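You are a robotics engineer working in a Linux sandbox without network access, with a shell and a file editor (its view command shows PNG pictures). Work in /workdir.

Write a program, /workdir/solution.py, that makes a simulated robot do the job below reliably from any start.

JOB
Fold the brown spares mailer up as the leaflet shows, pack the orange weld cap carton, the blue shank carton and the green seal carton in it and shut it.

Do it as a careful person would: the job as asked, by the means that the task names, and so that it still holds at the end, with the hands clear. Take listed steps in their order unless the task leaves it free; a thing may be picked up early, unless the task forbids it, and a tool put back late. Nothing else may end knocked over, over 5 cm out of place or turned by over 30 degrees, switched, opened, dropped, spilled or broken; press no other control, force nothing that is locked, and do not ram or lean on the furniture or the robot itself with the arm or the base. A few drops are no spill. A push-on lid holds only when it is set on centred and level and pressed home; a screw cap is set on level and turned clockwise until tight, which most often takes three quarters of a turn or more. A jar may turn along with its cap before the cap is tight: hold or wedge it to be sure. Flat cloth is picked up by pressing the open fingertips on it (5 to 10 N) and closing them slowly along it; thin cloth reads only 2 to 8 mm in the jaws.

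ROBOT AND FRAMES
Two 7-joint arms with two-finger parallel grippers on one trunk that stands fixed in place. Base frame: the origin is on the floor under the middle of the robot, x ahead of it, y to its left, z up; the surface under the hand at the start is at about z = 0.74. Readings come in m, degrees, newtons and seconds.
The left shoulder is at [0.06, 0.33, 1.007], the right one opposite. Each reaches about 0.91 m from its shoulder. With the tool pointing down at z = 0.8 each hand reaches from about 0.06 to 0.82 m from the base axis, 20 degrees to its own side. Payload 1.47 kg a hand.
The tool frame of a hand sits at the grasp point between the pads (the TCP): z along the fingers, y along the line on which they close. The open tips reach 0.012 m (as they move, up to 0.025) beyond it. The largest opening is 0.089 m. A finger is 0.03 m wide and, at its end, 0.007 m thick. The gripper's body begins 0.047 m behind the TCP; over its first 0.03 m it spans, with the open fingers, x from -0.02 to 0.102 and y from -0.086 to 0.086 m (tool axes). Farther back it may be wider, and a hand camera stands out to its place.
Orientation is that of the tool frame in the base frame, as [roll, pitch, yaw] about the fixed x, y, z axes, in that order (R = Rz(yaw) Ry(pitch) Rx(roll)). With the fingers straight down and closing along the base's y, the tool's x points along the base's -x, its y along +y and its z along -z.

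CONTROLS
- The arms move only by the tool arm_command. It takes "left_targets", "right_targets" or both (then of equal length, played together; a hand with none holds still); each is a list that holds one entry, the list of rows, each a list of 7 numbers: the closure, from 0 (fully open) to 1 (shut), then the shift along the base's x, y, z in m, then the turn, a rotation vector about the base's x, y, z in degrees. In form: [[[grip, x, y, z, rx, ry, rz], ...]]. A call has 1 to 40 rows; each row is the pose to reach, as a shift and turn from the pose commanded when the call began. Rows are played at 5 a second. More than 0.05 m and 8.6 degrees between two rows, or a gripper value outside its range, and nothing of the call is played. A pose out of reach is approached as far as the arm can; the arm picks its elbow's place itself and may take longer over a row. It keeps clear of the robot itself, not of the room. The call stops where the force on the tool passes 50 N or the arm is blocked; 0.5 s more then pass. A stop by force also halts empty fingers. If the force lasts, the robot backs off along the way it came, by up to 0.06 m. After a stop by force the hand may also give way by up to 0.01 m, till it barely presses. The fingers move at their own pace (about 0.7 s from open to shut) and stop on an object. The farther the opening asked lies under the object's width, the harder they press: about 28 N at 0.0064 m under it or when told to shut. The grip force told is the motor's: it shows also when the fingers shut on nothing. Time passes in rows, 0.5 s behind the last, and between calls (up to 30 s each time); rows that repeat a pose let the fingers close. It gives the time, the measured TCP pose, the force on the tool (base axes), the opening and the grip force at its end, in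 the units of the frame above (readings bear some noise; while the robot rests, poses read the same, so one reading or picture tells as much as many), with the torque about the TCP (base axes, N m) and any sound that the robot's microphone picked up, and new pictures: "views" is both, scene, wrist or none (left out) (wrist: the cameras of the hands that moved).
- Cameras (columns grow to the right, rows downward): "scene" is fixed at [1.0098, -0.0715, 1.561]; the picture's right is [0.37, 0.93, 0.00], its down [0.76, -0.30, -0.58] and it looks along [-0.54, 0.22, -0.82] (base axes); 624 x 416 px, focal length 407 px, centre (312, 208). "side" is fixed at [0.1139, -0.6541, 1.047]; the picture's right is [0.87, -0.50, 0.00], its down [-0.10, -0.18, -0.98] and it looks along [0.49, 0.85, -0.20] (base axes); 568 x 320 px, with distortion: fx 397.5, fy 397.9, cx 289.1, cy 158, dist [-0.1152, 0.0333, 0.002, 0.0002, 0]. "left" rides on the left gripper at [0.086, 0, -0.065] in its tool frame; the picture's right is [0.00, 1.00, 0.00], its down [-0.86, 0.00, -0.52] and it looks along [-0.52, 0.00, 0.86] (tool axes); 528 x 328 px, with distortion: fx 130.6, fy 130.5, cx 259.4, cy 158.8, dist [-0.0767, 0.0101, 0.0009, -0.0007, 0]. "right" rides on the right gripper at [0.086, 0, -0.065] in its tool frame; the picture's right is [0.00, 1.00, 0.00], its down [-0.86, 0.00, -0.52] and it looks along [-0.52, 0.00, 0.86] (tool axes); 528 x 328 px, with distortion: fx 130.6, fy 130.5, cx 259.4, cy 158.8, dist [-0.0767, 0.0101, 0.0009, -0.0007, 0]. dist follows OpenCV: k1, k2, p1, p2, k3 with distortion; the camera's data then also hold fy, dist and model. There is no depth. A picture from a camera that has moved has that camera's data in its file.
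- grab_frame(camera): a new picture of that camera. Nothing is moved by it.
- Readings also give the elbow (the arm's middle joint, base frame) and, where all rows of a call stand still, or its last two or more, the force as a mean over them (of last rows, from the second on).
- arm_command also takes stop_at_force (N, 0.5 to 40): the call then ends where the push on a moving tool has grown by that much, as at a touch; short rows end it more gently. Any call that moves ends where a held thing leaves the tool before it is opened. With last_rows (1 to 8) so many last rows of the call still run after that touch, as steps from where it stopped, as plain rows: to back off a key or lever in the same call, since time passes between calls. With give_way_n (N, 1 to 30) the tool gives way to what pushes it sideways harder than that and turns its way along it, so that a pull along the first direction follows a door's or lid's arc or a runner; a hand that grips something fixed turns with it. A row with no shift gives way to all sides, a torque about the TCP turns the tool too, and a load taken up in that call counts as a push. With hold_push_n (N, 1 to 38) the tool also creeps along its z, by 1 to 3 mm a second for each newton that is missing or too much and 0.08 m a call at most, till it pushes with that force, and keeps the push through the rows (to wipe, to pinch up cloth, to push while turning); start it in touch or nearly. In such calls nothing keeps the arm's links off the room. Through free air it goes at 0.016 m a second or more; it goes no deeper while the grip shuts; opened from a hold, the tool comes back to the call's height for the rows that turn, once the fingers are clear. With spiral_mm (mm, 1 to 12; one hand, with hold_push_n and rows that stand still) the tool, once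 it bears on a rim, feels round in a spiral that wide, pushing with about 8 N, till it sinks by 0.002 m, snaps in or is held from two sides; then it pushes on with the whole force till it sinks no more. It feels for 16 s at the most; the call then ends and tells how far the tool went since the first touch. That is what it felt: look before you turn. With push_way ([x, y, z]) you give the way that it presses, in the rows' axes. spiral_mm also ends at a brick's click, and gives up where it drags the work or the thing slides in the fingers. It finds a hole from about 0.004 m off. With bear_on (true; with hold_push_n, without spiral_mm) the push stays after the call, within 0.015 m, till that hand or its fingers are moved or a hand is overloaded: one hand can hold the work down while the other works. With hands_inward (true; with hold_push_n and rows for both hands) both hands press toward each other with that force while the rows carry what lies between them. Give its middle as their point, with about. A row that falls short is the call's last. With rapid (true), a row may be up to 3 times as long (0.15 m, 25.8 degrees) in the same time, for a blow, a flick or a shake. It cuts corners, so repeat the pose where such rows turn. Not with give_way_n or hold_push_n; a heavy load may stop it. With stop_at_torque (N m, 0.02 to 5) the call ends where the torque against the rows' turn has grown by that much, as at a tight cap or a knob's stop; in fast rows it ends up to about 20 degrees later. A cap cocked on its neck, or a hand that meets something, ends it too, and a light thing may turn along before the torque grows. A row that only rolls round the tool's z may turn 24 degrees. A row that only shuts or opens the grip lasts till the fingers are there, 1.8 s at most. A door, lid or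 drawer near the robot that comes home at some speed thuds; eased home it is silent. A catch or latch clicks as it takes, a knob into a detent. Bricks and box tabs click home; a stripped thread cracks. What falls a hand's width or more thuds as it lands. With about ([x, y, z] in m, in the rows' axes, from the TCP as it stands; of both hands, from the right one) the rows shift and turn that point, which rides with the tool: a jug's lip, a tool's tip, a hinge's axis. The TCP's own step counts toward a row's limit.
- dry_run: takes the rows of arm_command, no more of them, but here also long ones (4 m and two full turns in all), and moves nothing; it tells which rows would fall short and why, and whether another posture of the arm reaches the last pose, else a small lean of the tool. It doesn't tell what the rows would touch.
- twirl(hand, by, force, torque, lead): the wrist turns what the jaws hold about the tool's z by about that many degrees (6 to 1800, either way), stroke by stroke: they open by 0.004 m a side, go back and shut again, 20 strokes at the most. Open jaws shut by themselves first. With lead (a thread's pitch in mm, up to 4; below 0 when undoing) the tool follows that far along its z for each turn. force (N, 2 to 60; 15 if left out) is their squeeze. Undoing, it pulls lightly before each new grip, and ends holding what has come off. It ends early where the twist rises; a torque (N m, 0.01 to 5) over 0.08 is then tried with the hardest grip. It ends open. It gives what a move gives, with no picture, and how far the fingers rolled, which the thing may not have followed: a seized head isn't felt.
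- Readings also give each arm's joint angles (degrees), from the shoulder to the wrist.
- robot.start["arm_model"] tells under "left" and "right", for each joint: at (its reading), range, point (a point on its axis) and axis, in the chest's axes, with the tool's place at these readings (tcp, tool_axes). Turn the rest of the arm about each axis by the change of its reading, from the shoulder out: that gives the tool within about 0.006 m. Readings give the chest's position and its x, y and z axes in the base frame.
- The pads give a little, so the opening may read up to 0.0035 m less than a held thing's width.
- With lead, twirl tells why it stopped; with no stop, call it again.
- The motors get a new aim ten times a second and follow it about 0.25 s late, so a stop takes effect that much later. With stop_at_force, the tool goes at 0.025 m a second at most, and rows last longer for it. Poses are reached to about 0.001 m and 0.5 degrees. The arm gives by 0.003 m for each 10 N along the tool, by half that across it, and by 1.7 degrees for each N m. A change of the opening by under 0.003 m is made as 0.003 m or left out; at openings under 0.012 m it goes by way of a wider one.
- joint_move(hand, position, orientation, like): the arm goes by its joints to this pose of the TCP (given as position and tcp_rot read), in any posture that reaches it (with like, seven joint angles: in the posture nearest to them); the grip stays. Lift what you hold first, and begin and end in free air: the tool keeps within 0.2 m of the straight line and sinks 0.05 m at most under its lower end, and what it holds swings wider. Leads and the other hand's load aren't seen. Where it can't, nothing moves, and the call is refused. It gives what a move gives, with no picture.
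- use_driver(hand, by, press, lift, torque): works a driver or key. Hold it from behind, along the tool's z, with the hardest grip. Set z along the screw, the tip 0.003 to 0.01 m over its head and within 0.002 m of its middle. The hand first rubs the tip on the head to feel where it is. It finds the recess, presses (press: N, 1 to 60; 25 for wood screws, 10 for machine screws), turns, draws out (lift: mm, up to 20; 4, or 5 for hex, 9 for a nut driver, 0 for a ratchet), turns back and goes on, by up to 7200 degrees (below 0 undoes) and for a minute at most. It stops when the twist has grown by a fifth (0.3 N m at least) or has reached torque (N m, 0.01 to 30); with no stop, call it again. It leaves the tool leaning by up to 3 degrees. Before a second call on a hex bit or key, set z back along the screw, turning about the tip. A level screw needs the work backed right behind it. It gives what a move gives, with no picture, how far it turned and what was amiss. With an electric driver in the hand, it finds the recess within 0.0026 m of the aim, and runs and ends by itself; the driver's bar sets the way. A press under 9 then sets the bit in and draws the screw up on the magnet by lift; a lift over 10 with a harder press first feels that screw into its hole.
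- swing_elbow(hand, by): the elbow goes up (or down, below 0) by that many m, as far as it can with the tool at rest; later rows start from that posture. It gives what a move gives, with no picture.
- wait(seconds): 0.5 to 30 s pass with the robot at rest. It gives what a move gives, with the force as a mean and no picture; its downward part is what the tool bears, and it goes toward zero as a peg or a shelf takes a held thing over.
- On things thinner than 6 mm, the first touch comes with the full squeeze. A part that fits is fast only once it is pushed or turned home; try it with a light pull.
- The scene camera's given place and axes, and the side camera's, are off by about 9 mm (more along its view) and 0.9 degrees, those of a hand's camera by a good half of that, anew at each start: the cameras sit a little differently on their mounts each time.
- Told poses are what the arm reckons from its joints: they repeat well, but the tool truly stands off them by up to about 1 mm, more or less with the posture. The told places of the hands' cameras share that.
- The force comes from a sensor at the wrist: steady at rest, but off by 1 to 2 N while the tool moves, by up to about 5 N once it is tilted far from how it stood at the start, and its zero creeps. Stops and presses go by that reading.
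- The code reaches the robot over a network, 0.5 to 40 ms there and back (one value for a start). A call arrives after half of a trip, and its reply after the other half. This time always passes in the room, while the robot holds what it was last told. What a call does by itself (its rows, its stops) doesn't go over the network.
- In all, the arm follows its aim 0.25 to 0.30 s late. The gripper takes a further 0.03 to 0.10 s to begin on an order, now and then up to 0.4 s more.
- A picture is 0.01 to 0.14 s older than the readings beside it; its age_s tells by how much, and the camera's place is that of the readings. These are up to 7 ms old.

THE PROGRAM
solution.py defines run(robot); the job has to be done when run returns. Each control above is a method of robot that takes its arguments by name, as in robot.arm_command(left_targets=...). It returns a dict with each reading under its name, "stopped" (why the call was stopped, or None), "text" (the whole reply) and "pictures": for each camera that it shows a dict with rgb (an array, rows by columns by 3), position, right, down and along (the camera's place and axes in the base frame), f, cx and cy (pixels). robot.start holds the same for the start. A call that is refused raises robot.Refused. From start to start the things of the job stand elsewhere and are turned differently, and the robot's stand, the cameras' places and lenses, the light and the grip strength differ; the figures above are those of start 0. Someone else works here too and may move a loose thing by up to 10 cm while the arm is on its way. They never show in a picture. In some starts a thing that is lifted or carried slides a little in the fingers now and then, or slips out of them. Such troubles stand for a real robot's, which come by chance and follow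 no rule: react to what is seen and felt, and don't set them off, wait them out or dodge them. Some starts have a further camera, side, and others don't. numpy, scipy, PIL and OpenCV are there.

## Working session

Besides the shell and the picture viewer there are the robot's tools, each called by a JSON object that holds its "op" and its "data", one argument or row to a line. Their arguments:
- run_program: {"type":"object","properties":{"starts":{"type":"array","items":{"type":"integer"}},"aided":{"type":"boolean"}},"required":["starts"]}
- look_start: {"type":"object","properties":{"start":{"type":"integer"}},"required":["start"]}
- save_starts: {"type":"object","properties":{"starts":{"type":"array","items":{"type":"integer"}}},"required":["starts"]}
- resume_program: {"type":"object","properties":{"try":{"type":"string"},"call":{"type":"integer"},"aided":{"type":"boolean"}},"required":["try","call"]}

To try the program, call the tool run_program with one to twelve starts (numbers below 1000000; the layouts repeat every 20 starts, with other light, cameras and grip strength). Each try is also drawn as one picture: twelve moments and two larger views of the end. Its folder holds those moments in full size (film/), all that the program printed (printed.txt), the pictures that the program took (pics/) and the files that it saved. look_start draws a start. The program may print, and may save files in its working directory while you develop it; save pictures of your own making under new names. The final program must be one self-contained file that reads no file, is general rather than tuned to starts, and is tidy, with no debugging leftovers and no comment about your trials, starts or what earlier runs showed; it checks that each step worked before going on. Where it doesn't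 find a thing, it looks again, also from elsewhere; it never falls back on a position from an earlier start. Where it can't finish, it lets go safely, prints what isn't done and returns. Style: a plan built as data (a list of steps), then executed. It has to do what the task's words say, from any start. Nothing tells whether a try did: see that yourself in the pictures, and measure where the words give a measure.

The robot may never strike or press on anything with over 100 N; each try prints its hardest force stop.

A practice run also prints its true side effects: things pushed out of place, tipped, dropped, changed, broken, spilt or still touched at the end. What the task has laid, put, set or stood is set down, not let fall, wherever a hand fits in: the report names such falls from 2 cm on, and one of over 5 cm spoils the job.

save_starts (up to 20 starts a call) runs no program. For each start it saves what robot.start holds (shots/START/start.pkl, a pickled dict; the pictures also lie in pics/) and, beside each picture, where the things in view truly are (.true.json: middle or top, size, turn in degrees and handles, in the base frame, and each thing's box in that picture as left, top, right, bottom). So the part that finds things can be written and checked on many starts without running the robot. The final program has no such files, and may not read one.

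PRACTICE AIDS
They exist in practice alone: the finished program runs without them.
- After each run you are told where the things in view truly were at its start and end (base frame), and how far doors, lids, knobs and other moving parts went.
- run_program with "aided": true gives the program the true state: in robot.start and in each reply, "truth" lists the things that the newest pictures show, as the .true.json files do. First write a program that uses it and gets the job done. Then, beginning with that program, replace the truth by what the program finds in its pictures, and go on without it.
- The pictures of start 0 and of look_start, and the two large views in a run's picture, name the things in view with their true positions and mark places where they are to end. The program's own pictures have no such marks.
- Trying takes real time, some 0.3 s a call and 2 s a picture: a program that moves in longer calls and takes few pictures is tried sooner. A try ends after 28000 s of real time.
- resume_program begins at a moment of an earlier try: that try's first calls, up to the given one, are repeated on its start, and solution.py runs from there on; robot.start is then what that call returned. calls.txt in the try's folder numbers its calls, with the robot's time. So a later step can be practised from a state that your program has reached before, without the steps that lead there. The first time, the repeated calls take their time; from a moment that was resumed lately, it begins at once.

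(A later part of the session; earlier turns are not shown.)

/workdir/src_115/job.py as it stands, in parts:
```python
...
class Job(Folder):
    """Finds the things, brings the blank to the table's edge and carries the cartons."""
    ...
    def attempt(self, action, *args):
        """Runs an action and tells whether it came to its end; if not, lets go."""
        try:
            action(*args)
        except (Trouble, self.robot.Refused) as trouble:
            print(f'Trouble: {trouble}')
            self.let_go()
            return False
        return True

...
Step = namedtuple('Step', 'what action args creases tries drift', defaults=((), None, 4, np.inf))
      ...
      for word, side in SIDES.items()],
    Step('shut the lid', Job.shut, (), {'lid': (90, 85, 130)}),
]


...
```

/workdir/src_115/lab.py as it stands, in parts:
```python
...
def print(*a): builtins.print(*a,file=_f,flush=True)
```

{"op": "run_program", "data": {
  "starts": [81,168,63,65,66,67]
}}

```text
start 81: the program ran to its end; ended at 901 s after 407 calls; force stops 0; side effects: none; picture: runs/115_start81/film.png
truly, at the start (base frame, m): brown spares mailer middle [0.683, 0.064, 0.741], turned 57.0 degrees; orange weld cap carton middle [0.723, 0.292, 0.753], turned -73.0 degrees; brown spares mailer inside top [0.679, 0.066, 0.743], turned 57.0 degrees; blue shank carton middle [0.488, -0.12, 0.753], turned 30.0 degrees; green seal carton middle [0.585, 0.33, 0.75], turned 127.0 degrees; brown spares mailer left inner wall middle [0.588, -0.085, 0.741], turned to 0.0 degrees (shut 90.0, open 0.0); brown spares mailer left back ear middle [0.556, 0.01, 0.741], turned to 0.0 degrees (shut 90.0, open 0.0); brown spares mailer left wall top middle [0.603,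 -0.061, 0.741], turned to 0.0 degrees (shut 90.0, open 0.0); brown spares mailer left lid wing middle [0.495, 0.065, 0.741], turned to 0.0 degrees (shut 90.0, open 0.0); brown spares mailer left outer wall middle [0.619, -0.036, 0.741], turned to -0.0 degrees (shut 90.0, open 0.0); brown spares mailer tuck flap middle [0.488, 0.189, 0.741], turned to -0.0 degrees (shut 90.0, open 0.0); brown spares mailer left front ear middle [0.688, -0.074, 0.741], turned to -0.0 degrees (shut 90.0, open 0.0); brown spares mailer back wall middle [0.616, 0.107, 0.741], turned to -0.0 degrees (shut 90.0, open 0.0); brown spares mailer lid middle [0.55, 0.149, 0.741], turned to -0.0 degrees (shut 90.0, open 0.0); brown spares mailer right lid wing middle [0.603, 0.234, 0.741], turned to 0.0 degrees (shut 90.0, open 0.0); brown spares mailer front wall middle [0.75, 0.021, 0.741], turned to 0.0 degrees (shut 90.0, open 0.0)
truly, at the end (base frame, m): brown spares mailer middle [0.486, 0.024, 0.741], turned -91.0 degrees; orange weld cap carton middle [0.511, 0.061, 0.756], turned 88.0 degrees; brown spares mailer inside top [0.49, 0.024, 0.743], turned -91.0 degrees; blue shank carton middle [0.471, 0.007, 0.756], turned -91.0 degrees; green seal carton middle [0.51, -0.011, 0.753], turned 89.0 degrees; brown spares mailer left wall top middle [0.488, 0.114, 0.793], turned to 89.6 degrees (shut 90.0, open 0.0); brown spares mailer right wall top middle [0.484, -0.066, 0.792], turned to 92.6 degrees (shut 90.0, open 0.0); brown spares mailer left outer wall middle [0.488, 0.118, 0.767], turned to 89.4 degrees (shut 90.0, open 0.0); brown spares mailer right outer wall middle [0.484, -0.069, 0.767], turned to 89.5 degrees (shut 90.0, open 0.0); brown spares mailer left lid wing middle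 [0.487, 0.107, 0.772], turned to 88.7 degrees (shut 90.0, open 0.0); brown spares mailer left inner wall middle [0.488, 0.111, 0.768], turned to 89.6 degrees (shut 90.0, open 0.0); brown spares mailer right lid wing middle [0.484, -0.058, 0.772], turned to 88.7 degrees (shut 90.0, open 0.0); brown spares mailer right inner wall middle [0.484, -0.062, 0.767], turned to 86.6 degrees (shut 90.0, open 0.0); brown spares mailer left front ear middle [0.457, 0.115, 0.766], turned to 89.4 degrees (shut 90.0, open 0.0); brown spares mailer right back ear middle [0.514, -0.067, 0.765], turned to 89.5 degrees (shut 90.0, open 0.0); brown spares mailer right front ear middle [0.453, -0.065, 0.766], turned to 89.5 degrees (shut 90.0, open 0.0)
truly, parts that move: brown spares mailer left inner wall turns from 90 (shut) to 0 (open) degrees: 0 at the start, 0 to 109.8 on the way, 89.6 at the end; brown spares mailer left back ear turns from 90 (shut) to 0 (open) degrees: 0 at the start, -21.1 to 141.3 on the way, 89.5 at the end; brown spares mailer left wall top turns from 90 (shut) to 0 (open) degrees: 0 at the start, -0.1 to 92.1 on the way, 89.6 at the end; brown spares mailer left lid wing turns from 90 (shut) to 0 (open) degrees: 0 at the start, -0.2 to 148.4 on the way, 88.7 at the end; brown spares mailer left outer wall turns from 90 (shut) to 0 (open) degrees: -0 at the start, -0 to 90.6 on the way, 89.4 at the end; brown spares mailer tuck flap turns from 90 (shut) to 0 (open) degrees: -0 at the start, -0 to 134.3 on the way, 88.5 at the end; brown spares mailer left front ear turns from 90 (shut) to 0 (open) degrees: -0 at the start, -27.9 to 144.1 on the way, 89.4 at the end; brown spares mailer back wall turns from 90 (shut) to 0 (open) degrees: -0 at the start, -0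 to 145.6 on the way, 91.4 at the end
The mailer is folded, packed and shut.

start 168: the program ran to its end; ended at 851 s after 391 calls; force stops 0; side effects: none; picture: runs/115_start168/film.png
truly, at the start (base frame, m): brown spares mailer middle [0.339, 0.031, 0.741], turned -106.0 degrees; orange weld cap carton middle [0.26, 0.4, 0.753], turned 61.0 degrees; brown spares mailer inside top [0.343, 0.03, 0.743], turned -106.0 degrees; blue shank carton middle [0.33, -0.254, 0.753], turned 153.0 degrees; green seal carton middle [0.405, 0.382, 0.75], turned 154.0 degrees; brown spares mailer lid middle [0.49, -0.013, 0.741], turned to -0.0 degrees (shut 90.0, open 0.0); brown spares mailer back wall middle [0.415, 0.009, 0.741], turned to -0.0 degrees (shut 90.0, open 0.0); brown spares mailer right lid wing middle [0.463, -0.11, 0.741], turned to 0.0 degrees (shut 90.0, open 0.0); brown spares mailer left inner wall middle [0.388, 0.2, 0.741], turned to 0.0 degrees (shut 90.0, open 0.0); brown spares mailer tuck flap middle [0.561, -0.034, 0.741], turned to -0.0 degrees (shut 90.0, open 0.0); brown spares mailer right back ear middle [0.382, -0.1, 0.741], turned to 0.0 degrees (shut 90.0, open 0.0); brown spares mailer left lid wing middle [0.519, 0.083, 0.741], turned to 0.0 degrees (shut 90.0, open 0.0); brown spares mailer left wall top middle [0.38, 0.173, 0.741], turned to 0.0 degrees (shut 90.0, open 0.0); brown spares mailer left back ear middle [0.446, 0.118, 0.741], turned to 0.0 degrees (shut 90.0, open 0.0); brown spares mailer right outer wall middle [0.306, -0.083, 0.741], turned to -0.0 degrees (shut 90.0, open 0.0); brown spares mailer left outer wall middle [0.372, 0.145, 0.741], turned to -0.0 degrees (shut 90.0, open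 0.0)
truly, at the end (base frame, m): brown spares mailer middle [0.403, 0.021, 0.741], turned -91.0 degrees; orange weld cap carton middle [0.428, 0.055, 0.756], turned -93.0 degrees; brown spares mailer inside top [0.407, 0.021, 0.743], turned -91.0 degrees; blue shank carton middle [0.389, 0.004, 0.756], turned 89.0 degrees; green seal carton middle [0.428, -0.015, 0.753], turned 89.0 degrees; brown spares mailer left wall top middle [0.405, 0.111, 0.793], turned to 89.2 degrees (shut 90.0, open 0.0); brown spares mailer right wall top middle [0.401, -0.069, 0.792], turned to 93.7 degrees (shut 90.0, open 0.0); brown spares mailer left outer wall middle [0.405, 0.115, 0.767], turned to 89.4 degrees (shut 90.0, open 0.0); brown spares mailer right outer wall middle [0.401, -0.072, 0.767], turned to 89.5 degrees (shut 90.0, open 0.0); brown spares mailer left lid wing middle [0.405, 0.103, 0.772], turned to 88.7 degrees (shut 90.0, open 0.0); brown spares mailer left inner wall middle [0.405, 0.107, 0.768], turned to 90.0 degrees (shut 90.0, open 0.0); brown spares mailer left front ear middle [0.374, 0.112, 0.766], turned to 89.5 degrees (shut 90.0, open 0.0); brown spares mailer right lid wing middle [0.401, -0.062, 0.772], turned to 87.5 degrees (shut 90.0, open 0.0); brown spares mailer right inner wall middle [0.401, -0.066, 0.767], turned to 86.6 degrees (shut 90.0, open 0.0); brown spares mailer right back ear middle [0.431, -0.07, 0.765], turned to 89.5 degrees (shut 90.0, open 0.0); brown spares mailer left back ear middle [0.435, 0.11, 0.765], turned to 89.5 degrees (shut 90.0, open 0.0)
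truly, parts that move: brown spares mailer lid turns from 90 (shut) to 0 (open) degrees: -0 at the start, -2.7 to 91.1 on the way, 91.1 at the end; brown spares mailer back wall turns from 90 (shut) to 0 (open) degrees: -0 at the start, -0 to 148.4 on the way, 91.4 at the end; brown spares mailer right lid wing turns from 90 (shut) to 0 (open) degrees: 0 at the start, 0 to 146.4 on the way, 87.5 at the end; brown spares mailer left inner wall turns from 90 (shut) to 0 (open) degrees: 0 at the start, 0 to 110 on the way, 90 at the end; brown spares mailer tuck flap turns from 90 (shut) to 0 (open) degrees: -0 at the start, -0 to 135.5 on the way, 88.4 at the end; brown spares mailer right back ear turns from 90 (shut) to 0 (open) degrees: 0 at the start, -28.2 to 140.5 on the way, 89.5 at the end; brown spares mailer left lid wing turns from 90 (shut) to 0 (open) degrees: 0 at the start, -0.5 to 148.2 on the way, 88.7 at the end; brown spares mailer left wall top turns from 90 (shut) to 0 (open) degrees: 0 at the start, -0.3 to 91 on the way, 89.2 at the end
Trouble: a finger met something at the green carton
The mailer is folded, packed and shut.

start 63: the program ran to its end; ended at 854 s after 391 calls; force stops 0; side effects: none; picture: runs/115_start63/film.png
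truly, at the start (base frame, m): brown spares mailer middle [0.472, -0.154, 0.741], turned 86.0 degrees; orange weld cap carton middle [0.332, 0.345, 0.753], turned 154.0 degrees; brown spares mailer inside top [0.468, -0.154, 0.743], turned 86.0 degrees; blue shank carton middle [0.346, -0.324, 0.753], turned -52.0 degrees; green seal carton middle [0.347, 0.097, 0.75], turned -91.0 degrees; brown spares mailer right inner wall middle [0.486, 0.022, 0.741], turned to 0.0 degrees (shut 90.0, open 0.0); brown spares mailer right wall top middle [0.484, -0.007, 0.741], turned to 0.0 degrees (shut 90.0, open 0.0); brown spares mailer right outer wall middle [0.482, -0.035, 0.741], turned to -0.0 degrees (shut 90.0, open 0.0); brown spares mailer right front ear middle [0.559, -0.047, 0.741], turned to -0.0 degrees (shut 90.0, open 0.0); brown spares mailer right back ear middle [0.403, -0.035, 0.741], turned to 0.0 degrees (shut 90.0, open 0.0); brown spares mailer left outer wall middle [0.463, -0.273, 0.741], turned to -0.0 degrees (shut 90.0, open 0.0); brown spares mailer left back ear middle [0.386, -0.261, 0.741], turned to 0.0 degrees (shut 90.0, open 0.0); brown spares mailer left wall top middle [0.461, -0.301, 0.741], turned to 0.0 degrees (shut 90.0, open 0.0); brown spares mailer right lid wing middle [0.322, -0.042, 0.741], turned to 0.0 degrees (shut 90.0, open 0.0); brown spares mailer left inner wall middle [0.459, -0.33, 0.741], turned to 0.0 degrees (shut 90.0, open 0.0); brown spares mailer left front ear middle [0.542, -0.273, 0.741], turned to -0.0 degrees (shut 90.0, open 0.0)
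truly, at the end (base frame, m): brown spares mailer middle [0.399, 0.024, 0.741], turned -91.0 degrees; orange weld cap carton middle [0.427, 0.059, 0.756], turned -92.0 degrees; brown spares mailer inside top [0.403, 0.024, 0.743], turned -91.0 degrees; blue shank carton middle [0.382, 0.006, 0.756], turned -89.0 degrees; green seal carton middle [0.421, -0.012, 0.753], turned -91.0 degrees; brown spares mailer left wall top middle [0.4, 0.114, 0.792], turned to 91.5 degrees (shut 90.0, open 0.0); brown spares mailer right wall top middle [0.399, -0.066, 0.792], turned to 92.6 degrees (shut 90.0, open 0.0); brown spares mailer left outer wall middle [0.4, 0.117, 0.767], turned to 89.4 degrees (shut 90.0, open 0.0); brown spares mailer right outer wall middle [0.398, -0.07, 0.767], turned to 89.5 degrees (shut 90.0, open 0.0); brown spares mailer left lid wing middle [0.4, 0.106, 0.772], turned to 88.7 degrees (shut 90.0, open 0.0); brown spares mailer left inner wall middle [0.4, 0.11, 0.767], turned to 87.7 degrees (shut 90.0, open 0.0); brown spares mailer left front ear middle [0.369, 0.114, 0.766], turned to 89.4 degrees (shut 90.0, open 0.0); brown spares mailer right lid wing middle [0.398, -0.058, 0.772], turned to 88.7 degrees (shut 90.0, open 0.0); brown spares mailer right inner wall middle [0.399, -0.062, 0.767], turned to 86.6 degrees (shut 90.0, open 0.0); brown spares mailer left back ear middle [0.43, 0.114, 0.765], turned to 89.5 degrees (shut 90.0, open 0.0); brown spares mailer right back ear middle [0.428, -0.066, 0.765], turned to 89.5 degrees (shut 90.0, open 0.0)
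truly, parts that move: brown spares mailer right inner wall turns from 90 (shut) to 0 (open) degrees: 0 at the start, 0 to 110 on the way, 86.6 at the end; brown spares mailer right wall top turns from 90 (shut) to 0 (open) degrees: 0 at the start, -0.1 to 99.1 on the way, 92.6 at the end; brown spares mailer right outer wall turns from 90 (shut) to 0 (open) degrees: -0 at the start, -0 to 90.6 on the way, 89.5 at the end; brown spares mailer right front ear turns from 90 (shut) to 0 (open) degrees: -0 at the start, -38.9 to 145.3 on the way, 89.5 at the end; brown spares mailer right back ear turns from 90 (shut) to 0 (open) degrees: 0 at the start, -27.7 to 140.2 on the way, 89.5 at the end; brown spares mailer left outer wall turns from 90 (shut) to 0 (open) degrees: -0 at the start, -0 to 90.6 on the way, 89.4 at the end; brown spares mailer left back ear turns from 90 (shut) to 0 (open) degrees: 0 at the start, -27.7 to 141.2 on the way, 89.5 at the end; brown spares mailer left wall top turns from 90 (shut) to 0 (open) degrees: 0 at the start, -0.3 to 97.8 on the way, 91.5 at the end
The mailer is folded, packed and shut.

start 65: the program ran to its end; ended at 996 s after 448 calls; force stops 0; side effects: none; picture: runs/115_start65/film.png
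truly, at the start (base frame, m): brown spares mailer middle [0.615, -0.033, 0.741], turned 107.0 degrees; orange weld cap carton middle [0.584, 0.335, 0.753], turned -104.0 degrees; brown spares mailer inside top [0.611, -0.035, 0.743], turned 107.0 degrees; blue shank carton middle [0.459, -0.318, 0.753], turned 129.0 degrees; green seal carton middle [0.45, 0.229, 0.75], turned -144.0 degrees; brown spares mailer right inner wall middle [0.564, 0.135, 0.741], turned to 0.0 degrees (shut 90.0, open 0.0); brown spares mailer right wall top middle [0.572, 0.108, 0.741], turned to 0.0 degrees (shut 90.0, open 0.0); brown spares mailer right back ear middle [0.507, 0.053, 0.741], turned to 0.0 degrees (shut 90.0, open 0.0); brown spares mailer left lid wing middle [0.491, -0.175, 0.741], turned to 0.0 degrees (shut 90.0, open 0.0); brown spares mailer right outer wall middle [0.581, 0.081, 0.741], turned to -0.0 degrees (shut 90.0, open 0.0); brown spares mailer tuck flap middle [0.393, -0.1, 0.741], turned to -0.0 degrees (shut 90.0, open 0.0); brown spares mailer right lid wing middle [0.434, 0.017, 0.741], turned to 0.0 degrees (shut 90.0, open 0.0); brown spares mailer lid middle [0.464, -0.079, 0.741], turned to -0.0 degrees (shut 90.0, open 0.0); brown spares mailer left back ear middle [0.572, -0.164, 0.741], turned to 0.0 degrees (shut 90.0, open 0.0); brown spares mailer right front ear middle [0.657, 0.097, 0.741], turned to -0.0 degrees (shut 90.0, open 0.0); brown spares mailer back wall middle [0.538, -0.056, 0.741], turned to -0.0 degrees (shut 90.0, open 0.0)
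truly, at the end (base frame, m): brown spares mailer middle [0.496, 0.018, 0.741], turned -90.0 degrees; orange weld cap carton middle [0.524, 0.054, 0.756], turned 89.0 degrees; brown spares mailer inside top [0.5, 0.018, 0.743], turned -90.0 degrees; blue shank carton middle [0.481, 0.001, 0.756], turned 90.0 degrees; green seal carton middle [0.519, -0.017, 0.753], turned -90.0 degrees; brown spares mailer left wall top middle [0.496, 0.108, 0.793], turned to 88.1 degrees (shut 90.0, open 0.0); brown spares mailer right wall top middle [0.495, -0.072, 0.792], turned to 92.5 degrees (shut 90.0, open 0.0); brown spares mailer left outer wall middle [0.496, 0.112, 0.767], turned to 89.4 degrees (shut 90.0, open 0.0); brown spares mailer right outer wall middle [0.495, -0.075, 0.767], turned to 89.5 degrees (shut 90.0, open 0.0); brown spares mailer left lid wing middle [0.496, 0.101, 0.772], turned to 88.7 degrees (shut 90.0, open 0.0); brown spares mailer left inner wall middle [0.496, 0.105, 0.768], turned to 91.1 degrees (shut 90.0, open 0.0); brown spares mailer right lid wing middle [0.495, -0.064, 0.772], turned to 88.7 degrees (shut 90.0, open 0.0); brown spares mailer right inner wall middle [0.495, -0.068, 0.767], turned to 86.7 degrees (shut 90.0, open 0.0); brown spares mailer left front ear middle [0.465, 0.108, 0.766], turned to 89.4 degrees (shut 90.0, open 0.0); brown spares mailer left back ear middle [0.526, 0.108, 0.765], turned to 89.5 degrees (shut 90.0, open 0.0); brown spares mailer right back ear middle [0.525, -0.072, 0.765], turned to 89.5 degrees (shut 90.0, open 0.0)
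truly, parts that move: brown spares mailer right inner wall turns from 90 (shut) to 0 (open) degrees: 0 at the start, 0 to 109.3 on the way, 86.7 at the end; brown spares mailer right wall top turns from 90 (shut) to 0 (open) degrees: 0 at the start, -0.1 to 99.1 on the way, 92.5 at the end; brown spares mailer right back ear turns from 90 (shut) to 0 (open) degrees: 0 at the start, -21.9 to 140 on the way, 89.5 at the end; brown spares mailer left lid wing turns from 90 (shut) to 0 (open) degrees: 0 at the start, -0.5 to 149.7 on the way, 88.7 at the end; brown spares mailer right outer wall turns from 90 (shut) to 0 (open) degrees: -0 at the start, -0 to 90.6 on the way, 89.5 at the end; brown spares mailer tuck flap turns from 90 (shut) to 0 (open) degrees: -0 at the start, -0 to 133.1 on the way, 88.5 at the end; brown spares mailer right lid wing turns from 90 (shut) to 0 (open) degrees: 0 at the start, 0 to 147.4 on the way, 88.7 at the end; brown spares mailer lid turns from 90 (shut) to 0 (open) degrees: -0 at the start, -2.4 to 91.1 on the way, 91 at the end
Trouble: the orange carton slipped out of the hand
The mailer is folded, packed and shut.

start 66: the program ran to its end; ended at 880 s after 414 calls; force stops 0; side effects: none; picture: runs/115_start66/film.png
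truly, at the start (base frame, m): brown spares mailer middle [0.48, 0.012, 0.741], turned 37.0 degrees; orange weld cap carton middle [0.41, 0.283, 0.753], turned 25.0 degrees; brown spares mailer inside top [0.477, 0.015, 0.743], turned 37.0 degrees; blue shank carton middle [0.545, -0.329, 0.753], turned -44.0 degrees; green seal carton middle [0.606, 0.264, 0.75], turned -19.0 degrees; brown spares mailer right lid wing middle [0.466, 0.199, 0.741], turned to 0.0 degrees (shut 90.0, open 0.0); brown spares mailer lid middle [0.386, 0.138, 0.741], turned to -0.0 degrees (shut 90.0, open 0.0); brown spares mailer tuck flap middle [0.342, 0.198, 0.741], turned to -0.0 degrees (shut 90.0, open 0.0); brown spares mailer back wall middle [0.432, 0.076, 0.741], turned to -0.0 degrees (shut 90.0, open 0.0); brown spares mailer right back ear middle [0.524, 0.142, 0.741], turned to 0.0 degrees (shut 90.0, open 0.0); brown spares mailer left lid wing middle [0.305, 0.079, 0.741], turned to 0.0 degrees (shut 90.0, open 0.0); brown spares mailer right outer wall middle [0.575, 0.082, 0.741], turned to -0.0 degrees (shut 90.0, open 0.0); brown spares mailer right wall top middle [0.599, 0.1, 0.741], turned to 0.0 degrees (shut 90.0, open 0.0); brown spares mailer left back ear middle [0.342, 0.007, 0.741], turned to 0.0 degrees (shut 90.0, open 0.0); brown spares mailer left front ear middle [0.435, -0.119, 0.741], turned to -0.0 degrees (shut 90.0, open 0.0); brown spares mailer right inner wall middle [0.621, 0.117, 0.741], turned to 0.0 degrees (shut 90.0, open 0.0)
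truly, at the end (base frame, m): brown spares mailer middle [0.438, 0.023, 0.741], turned -90.0 degrees; orange weld cap carton middle [0.466, 0.059, 0.756], turned 88.0 degrees; brown spares mailer inside top [0.442, 0.023, 0.743], turned -90.0 degrees; blue shank carton middle [0.424, 0.006, 0.756], turned -90.0 degrees; green seal carton middle [0.462, -0.012, 0.753], turned 90.0 degrees; brown spares mailer left wall top middle [0.438, 0.113, 0.792], turned to 91.4 degrees (shut 90.0, open 0.0); brown spares mailer right wall top middle [0.438, -0.067, 0.792], turned to 92.6 degrees (shut 90.0, open 0.0); brown spares mailer left outer wall middle [0.438, 0.117, 0.767], turned to 89.4 degrees (shut 90.0, open 0.0); brown spares mailer right outer wall middle [0.438, -0.07, 0.767], turned to 89.5 degrees (shut 90.0, open 0.0); brown spares mailer left lid wing middle [0.437, 0.106, 0.772], turned to 88.7 degrees (shut 90.0, open 0.0); brown spares mailer right lid wing middle [0.438, -0.059, 0.772], turned to 88.7 degrees (shut 90.0, open 0.0); brown spares mailer left inner wall middle [0.438, 0.11, 0.767], turned to 87.8 degrees (shut 90.0, open 0.0); brown spares mailer right inner wall middle [0.438, -0.063, 0.767], turned to 86.6 degrees (shut 90.0, open 0.0); brown spares mailer right front ear middle [0.407, -0.067, 0.766], turned to 89.4 degrees (shut 90.0, open 0.0); brown spares mailer left front ear middle [0.407, 0.113, 0.766], turned to 89.4 degrees (shut 90.0, open 0.0); brown spares mailer left back ear middle [0.468, 0.113, 0.765], turned to 89.5 degrees (shut 90.0, open 0.0)
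truly, parts that move: brown spares mailer right lid wing turns from 90 (shut) to 0 (open) degrees: 0 at the start, 0 to 150.6 on the way, 88.7 at the end; brown spares mailer lid turns from 90 (shut) to 0 (open) degrees: -0 at the start, -2.7 to 91.1 on the way, 91 at the end; brown spares mailer tuck flap turns from 90 (shut) to 0 (open) degrees: -0 at the start, -0 to 134.1 on the way, 88.5 at the end; brown spares mailer back wall turns from 90 (shut) to 0 (open) degrees: -0 at the start, -0 to 146.8 on the way, 91.4 at the end; brown spares mailer right back ear turns from 90 (shut) to 0 (open) degrees: 0 at the start, -24.2 to 141.9 on the way, 89.5 at the end; brown spares mailer left lid wing turns from 90 (shut) to 0 (open) degrees: 0 at the start, 0 to 150.9 on the way, 88.7 at the end; brown spares mailer right outer wall turns from 90 (shut) to 0 (open) degrees: -0 at the start, -0 to 90.6 on the way, 89.5 at the end; brown spares mailer right wall top turns from 90 (shut) to 0 (open) degrees: 0 at the start, -0.1 to 99 on the way, 92.6 at the end
Trouble: the green carton slipped out of the hand
The mailer is folded, packed and shut.

start 67: the program ran to its end; ended at 888 s after 406 calls; force stops 0; side effects: none; picture: runs/115_start67/film.png
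truly, at the start (base frame, m): brown spares mailer middle [0.42, -0.09, 0.741], turned -15.0 degrees; orange weld cap carton middle [0.441, 0.254, 0.753], turned -138.0 degrees; brown spares mailer inside top [0.421, -0.086, 0.743], turned -15.0 degrees; blue shank carton middle [0.303, -0.371, 0.753], turned -129.0 degrees; green seal carton middle [0.298, 0.343, 0.75], turned 10.0 degrees; brown spares mailer front wall middle [0.399, -0.166, 0.741], turned to 0.0 degrees (shut 90.0, open 0.0); brown spares mailer tuck flap middle [0.482, 0.134, 0.741], turned to -0.0 degrees (shut 90.0, open 0.0); brown spares mailer right front ear middle [0.508, -0.195, 0.741], turned to -0.0 degrees (shut 90.0, open 0.0); brown spares mailer lid middle [0.462, 0.062, 0.741], turned to -0.0 degrees (shut 90.0, open 0.0); brown spares mailer left lid wing middle [0.365, 0.09, 0.741], turned to 0.0 degrees (shut 90.0, open 0.0); brown spares mailer right outer wall middle [0.534, -0.121, 0.741], turned to -0.0 degrees (shut 90.0, open 0.0); brown spares mailer right wall top middle [0.562, -0.129, 0.741], turned to 0.0 degrees (shut 90.0, open 0.0); brown spares mailer left front ear middle [0.29, -0.135, 0.741], turned to -0.0 degrees (shut 90.0, open 0.0); brown spares mailer back wall middle [0.441, -0.013, 0.741], turned to -0.0 degrees (shut 90.0, open 0.0); brown spares mailer right inner wall middle [0.589, -0.137, 0.741], turned to 0.0 degrees (shut 90.0, open 0.0); brown spares mailer left outer wall middle [0.305, -0.058, 0.741], turned to -0.0 degrees (shut 90.0, open 0.0)
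truly, at the end (base frame, m): brown spares mailer middle [0.408, 0.024, 0.741], turned -91.0 degrees; orange weld cap carton middle [0.436, 0.057, 0.756], turned -92.0 degrees; brown spares mailer inside top [0.412, 0.024, 0.743], turned -91.0 degrees; blue shank carton middle [0.393, 0.007, 0.756], turned 89.0 degrees; green seal carton middle [0.431, -0.013, 0.753], turned -91.0 degrees; brown spares mailer left wall top middle [0.41, 0.114, 0.792], turned to 91.4 degrees (shut 90.0, open 0.0); brown spares mailer right wall top middle [0.407, -0.067, 0.792], turned to 92.7 degrees (shut 90.0, open 0.0); brown spares mailer left outer wall middle [0.41, 0.117, 0.767], turned to 89.4 degrees (shut 90.0, open 0.0); brown spares mailer right outer wall middle [0.407, -0.07, 0.767], turned to 89.5 degrees (shut 90.0, open 0.0); brown spares mailer left lid wing middle [0.41, 0.106, 0.772], turned to 88.7 degrees (shut 90.0, open 0.0); brown spares mailer left inner wall middle [0.41, 0.11, 0.767], turned to 87.8 degrees (shut 90.0, open 0.0); brown spares mailer right lid wing middle [0.407, -0.059, 0.772], turned to 88.7 degrees (shut 90.0, open 0.0); brown spares mailer right inner wall middle [0.407, -0.063, 0.767], turned to 86.5 degrees (shut 90.0, open 0.0); brown spares mailer left front ear middle [0.379, 0.114, 0.766], turned to 89.4 degrees (shut 90.0, open 0.0); brown spares mailer right back ear middle [0.437, -0.067, 0.765], turned to 89.5 degrees (shut 90.0, open 0.0); brown spares mailer left back ear middle [0.44, 0.113, 0.765], turned to 89.5 degrees (shut 90.0, open 0.0)
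truly, parts that move: brown spares mailer front wall turns from 90 (shut) to 0 (open) degrees: 0 at the start, -0.1 to 147.4 on the way, 89 at the end; brown spares mailer tuck flap turns from 90 (shut) to 0 (open) degrees: -0 at the start, -0.7 to 134.2 on the way, 88.5 at the end; brown spares mailer right front ear turns from 90 (shut) to 0 (open) degrees: -0 at the start, -30.1 to 146.3 on the way, 89.4 at the end; brown spares mailer lid turns from 90 (shut) to 0 (open) degrees: -0 at the start, -2.5 to 91.1 on the way, 91 at the end; brown spares mailer left lid wing turns from 90 (shut) to 0 (open) degrees: 0 at the start, -0.2 to 148.9 on the way, 88.7 at the end; brown spares mailer right outer wall turns from 90 (shut) to 0 (open) degrees: -0 at the start, -0 to 90.6 on the way, 89.5 at the end; brown spares mailer right wall top turns from 90 (shut) to 0 (open) degrees: 0 at the start, -0.1 to 99.2 on the way, 92.7 at the end; brown spares mailer left front ear turns from 90 (shut) to 0 (open) degrees: -0 at the start, -30.1 to 147.2 on the way, 89.4 at the end
Trouble: the orange carton slipped out of the hand
Trouble: the green carton slipped out of the hand
The mailer is folded, packed and shut.
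```

```bash
cd /workdir; python3 - <<'E'
from PIL import Image
import glob
ims=[Image.open(f) for f in sorted(glob.glob('/workdir/runs/115_*/film.png'))]
print([i.size for i in ims])
E
```

```text
[(1280, 1000), (1280, 1000), (1280, 1000), (1280, 1000), (1280, 1000), (1280, 1000)]
```

View /workdir/runs/115_start81/film.png

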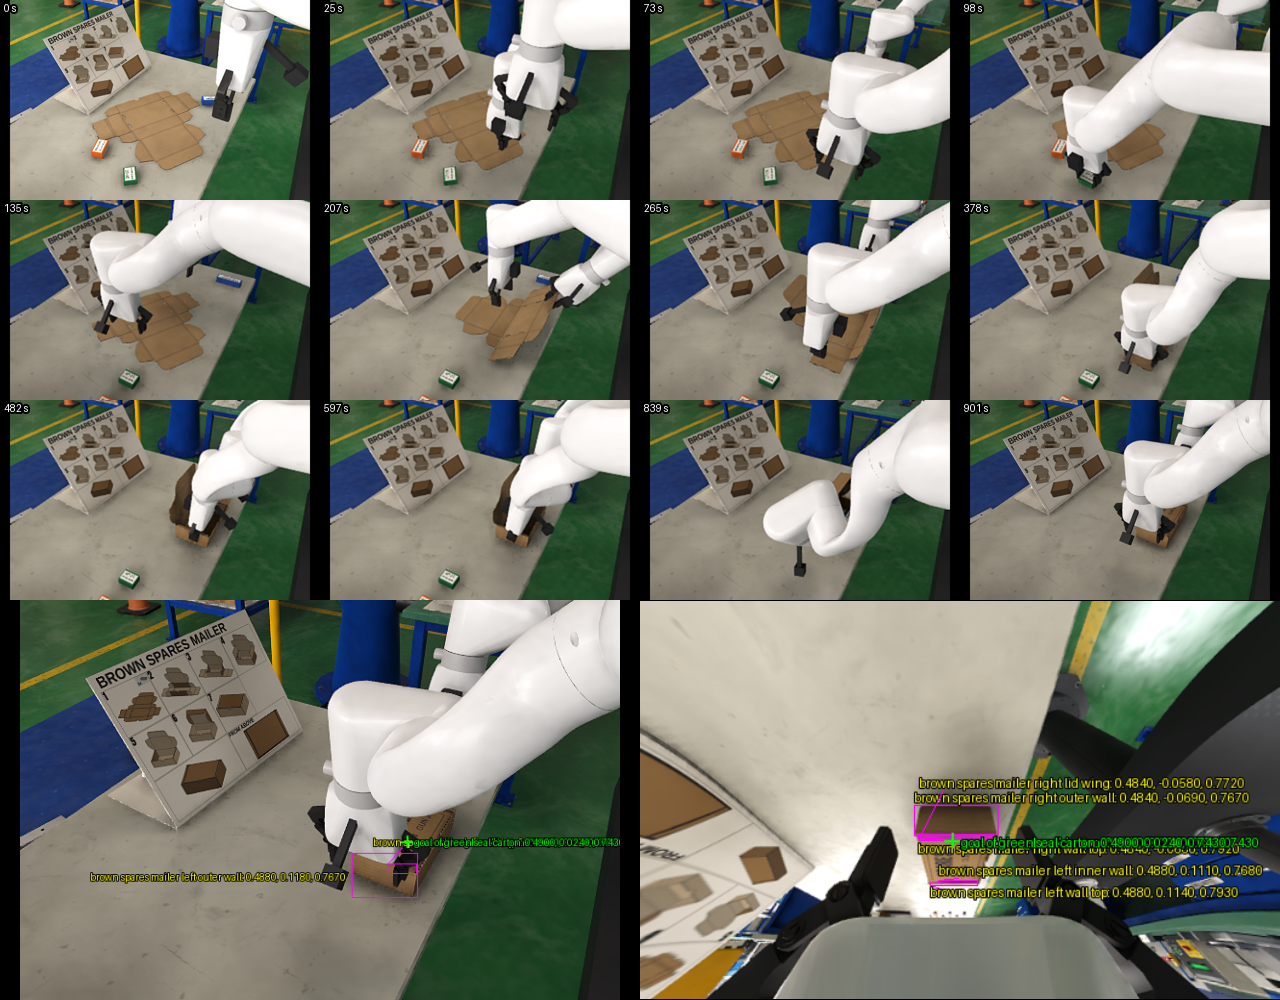

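```bash
cd /workdir; python3 - <<'E'
p='src/job.py'; s=open(p).read()
s=s.replace("""    Step('shut the lid', Job.shut, (), {'lid': (90, 85, 130)}),
""","""    Step('shut the lid', Job.shut, (), {'lid': (90, 85, 130)}),
    Step('take the hands away', Job.either_side, (0, 400, 260, 270)),
""")
s=s.replace("""        except (Trouble, self.robot.Refused) as trouble:
""","""        except (Trouble, self.robot.Refused, ValueError, cv2.error) as trouble:
""")
open(p,'w').write(s)
E
./B; cp -r src src_116; cp solution.py sol_116.py; diff sol_115.py solution.py; python3 - <<'E'
import ast,re
src=open('/workdir/solution.py').read(); t=ast.parse(src)
names=[n.name for n in ast.walk(t) if isinstance(n,(ast.FunctionDef,ast.ClassDef))]+[x.id for n in t.body if isinstance(n,ast.Assign) for tg in n.targets for x in ast.walk(tg) if isinstance(x,ast.Name)]
print('unused:',[n for n in names if len(re.findall(r'\b'+n+r'\b',src))<2])
print(re.findall(r'open\(|pickle|truth|imwrite|\.save',src))
E
```

```text
1394 lines, longest 120
1331c1331
<         except (Trouble, self.robot.Refused) as trouble:
---
>         except (Trouble, self.robot.Refused, ValueError, cv2.error) as trouble:
1383a1384
>     Step('take the hands away', Job.either_side, (0, 400, 260, 270)),
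unused: ['run']
[]
```

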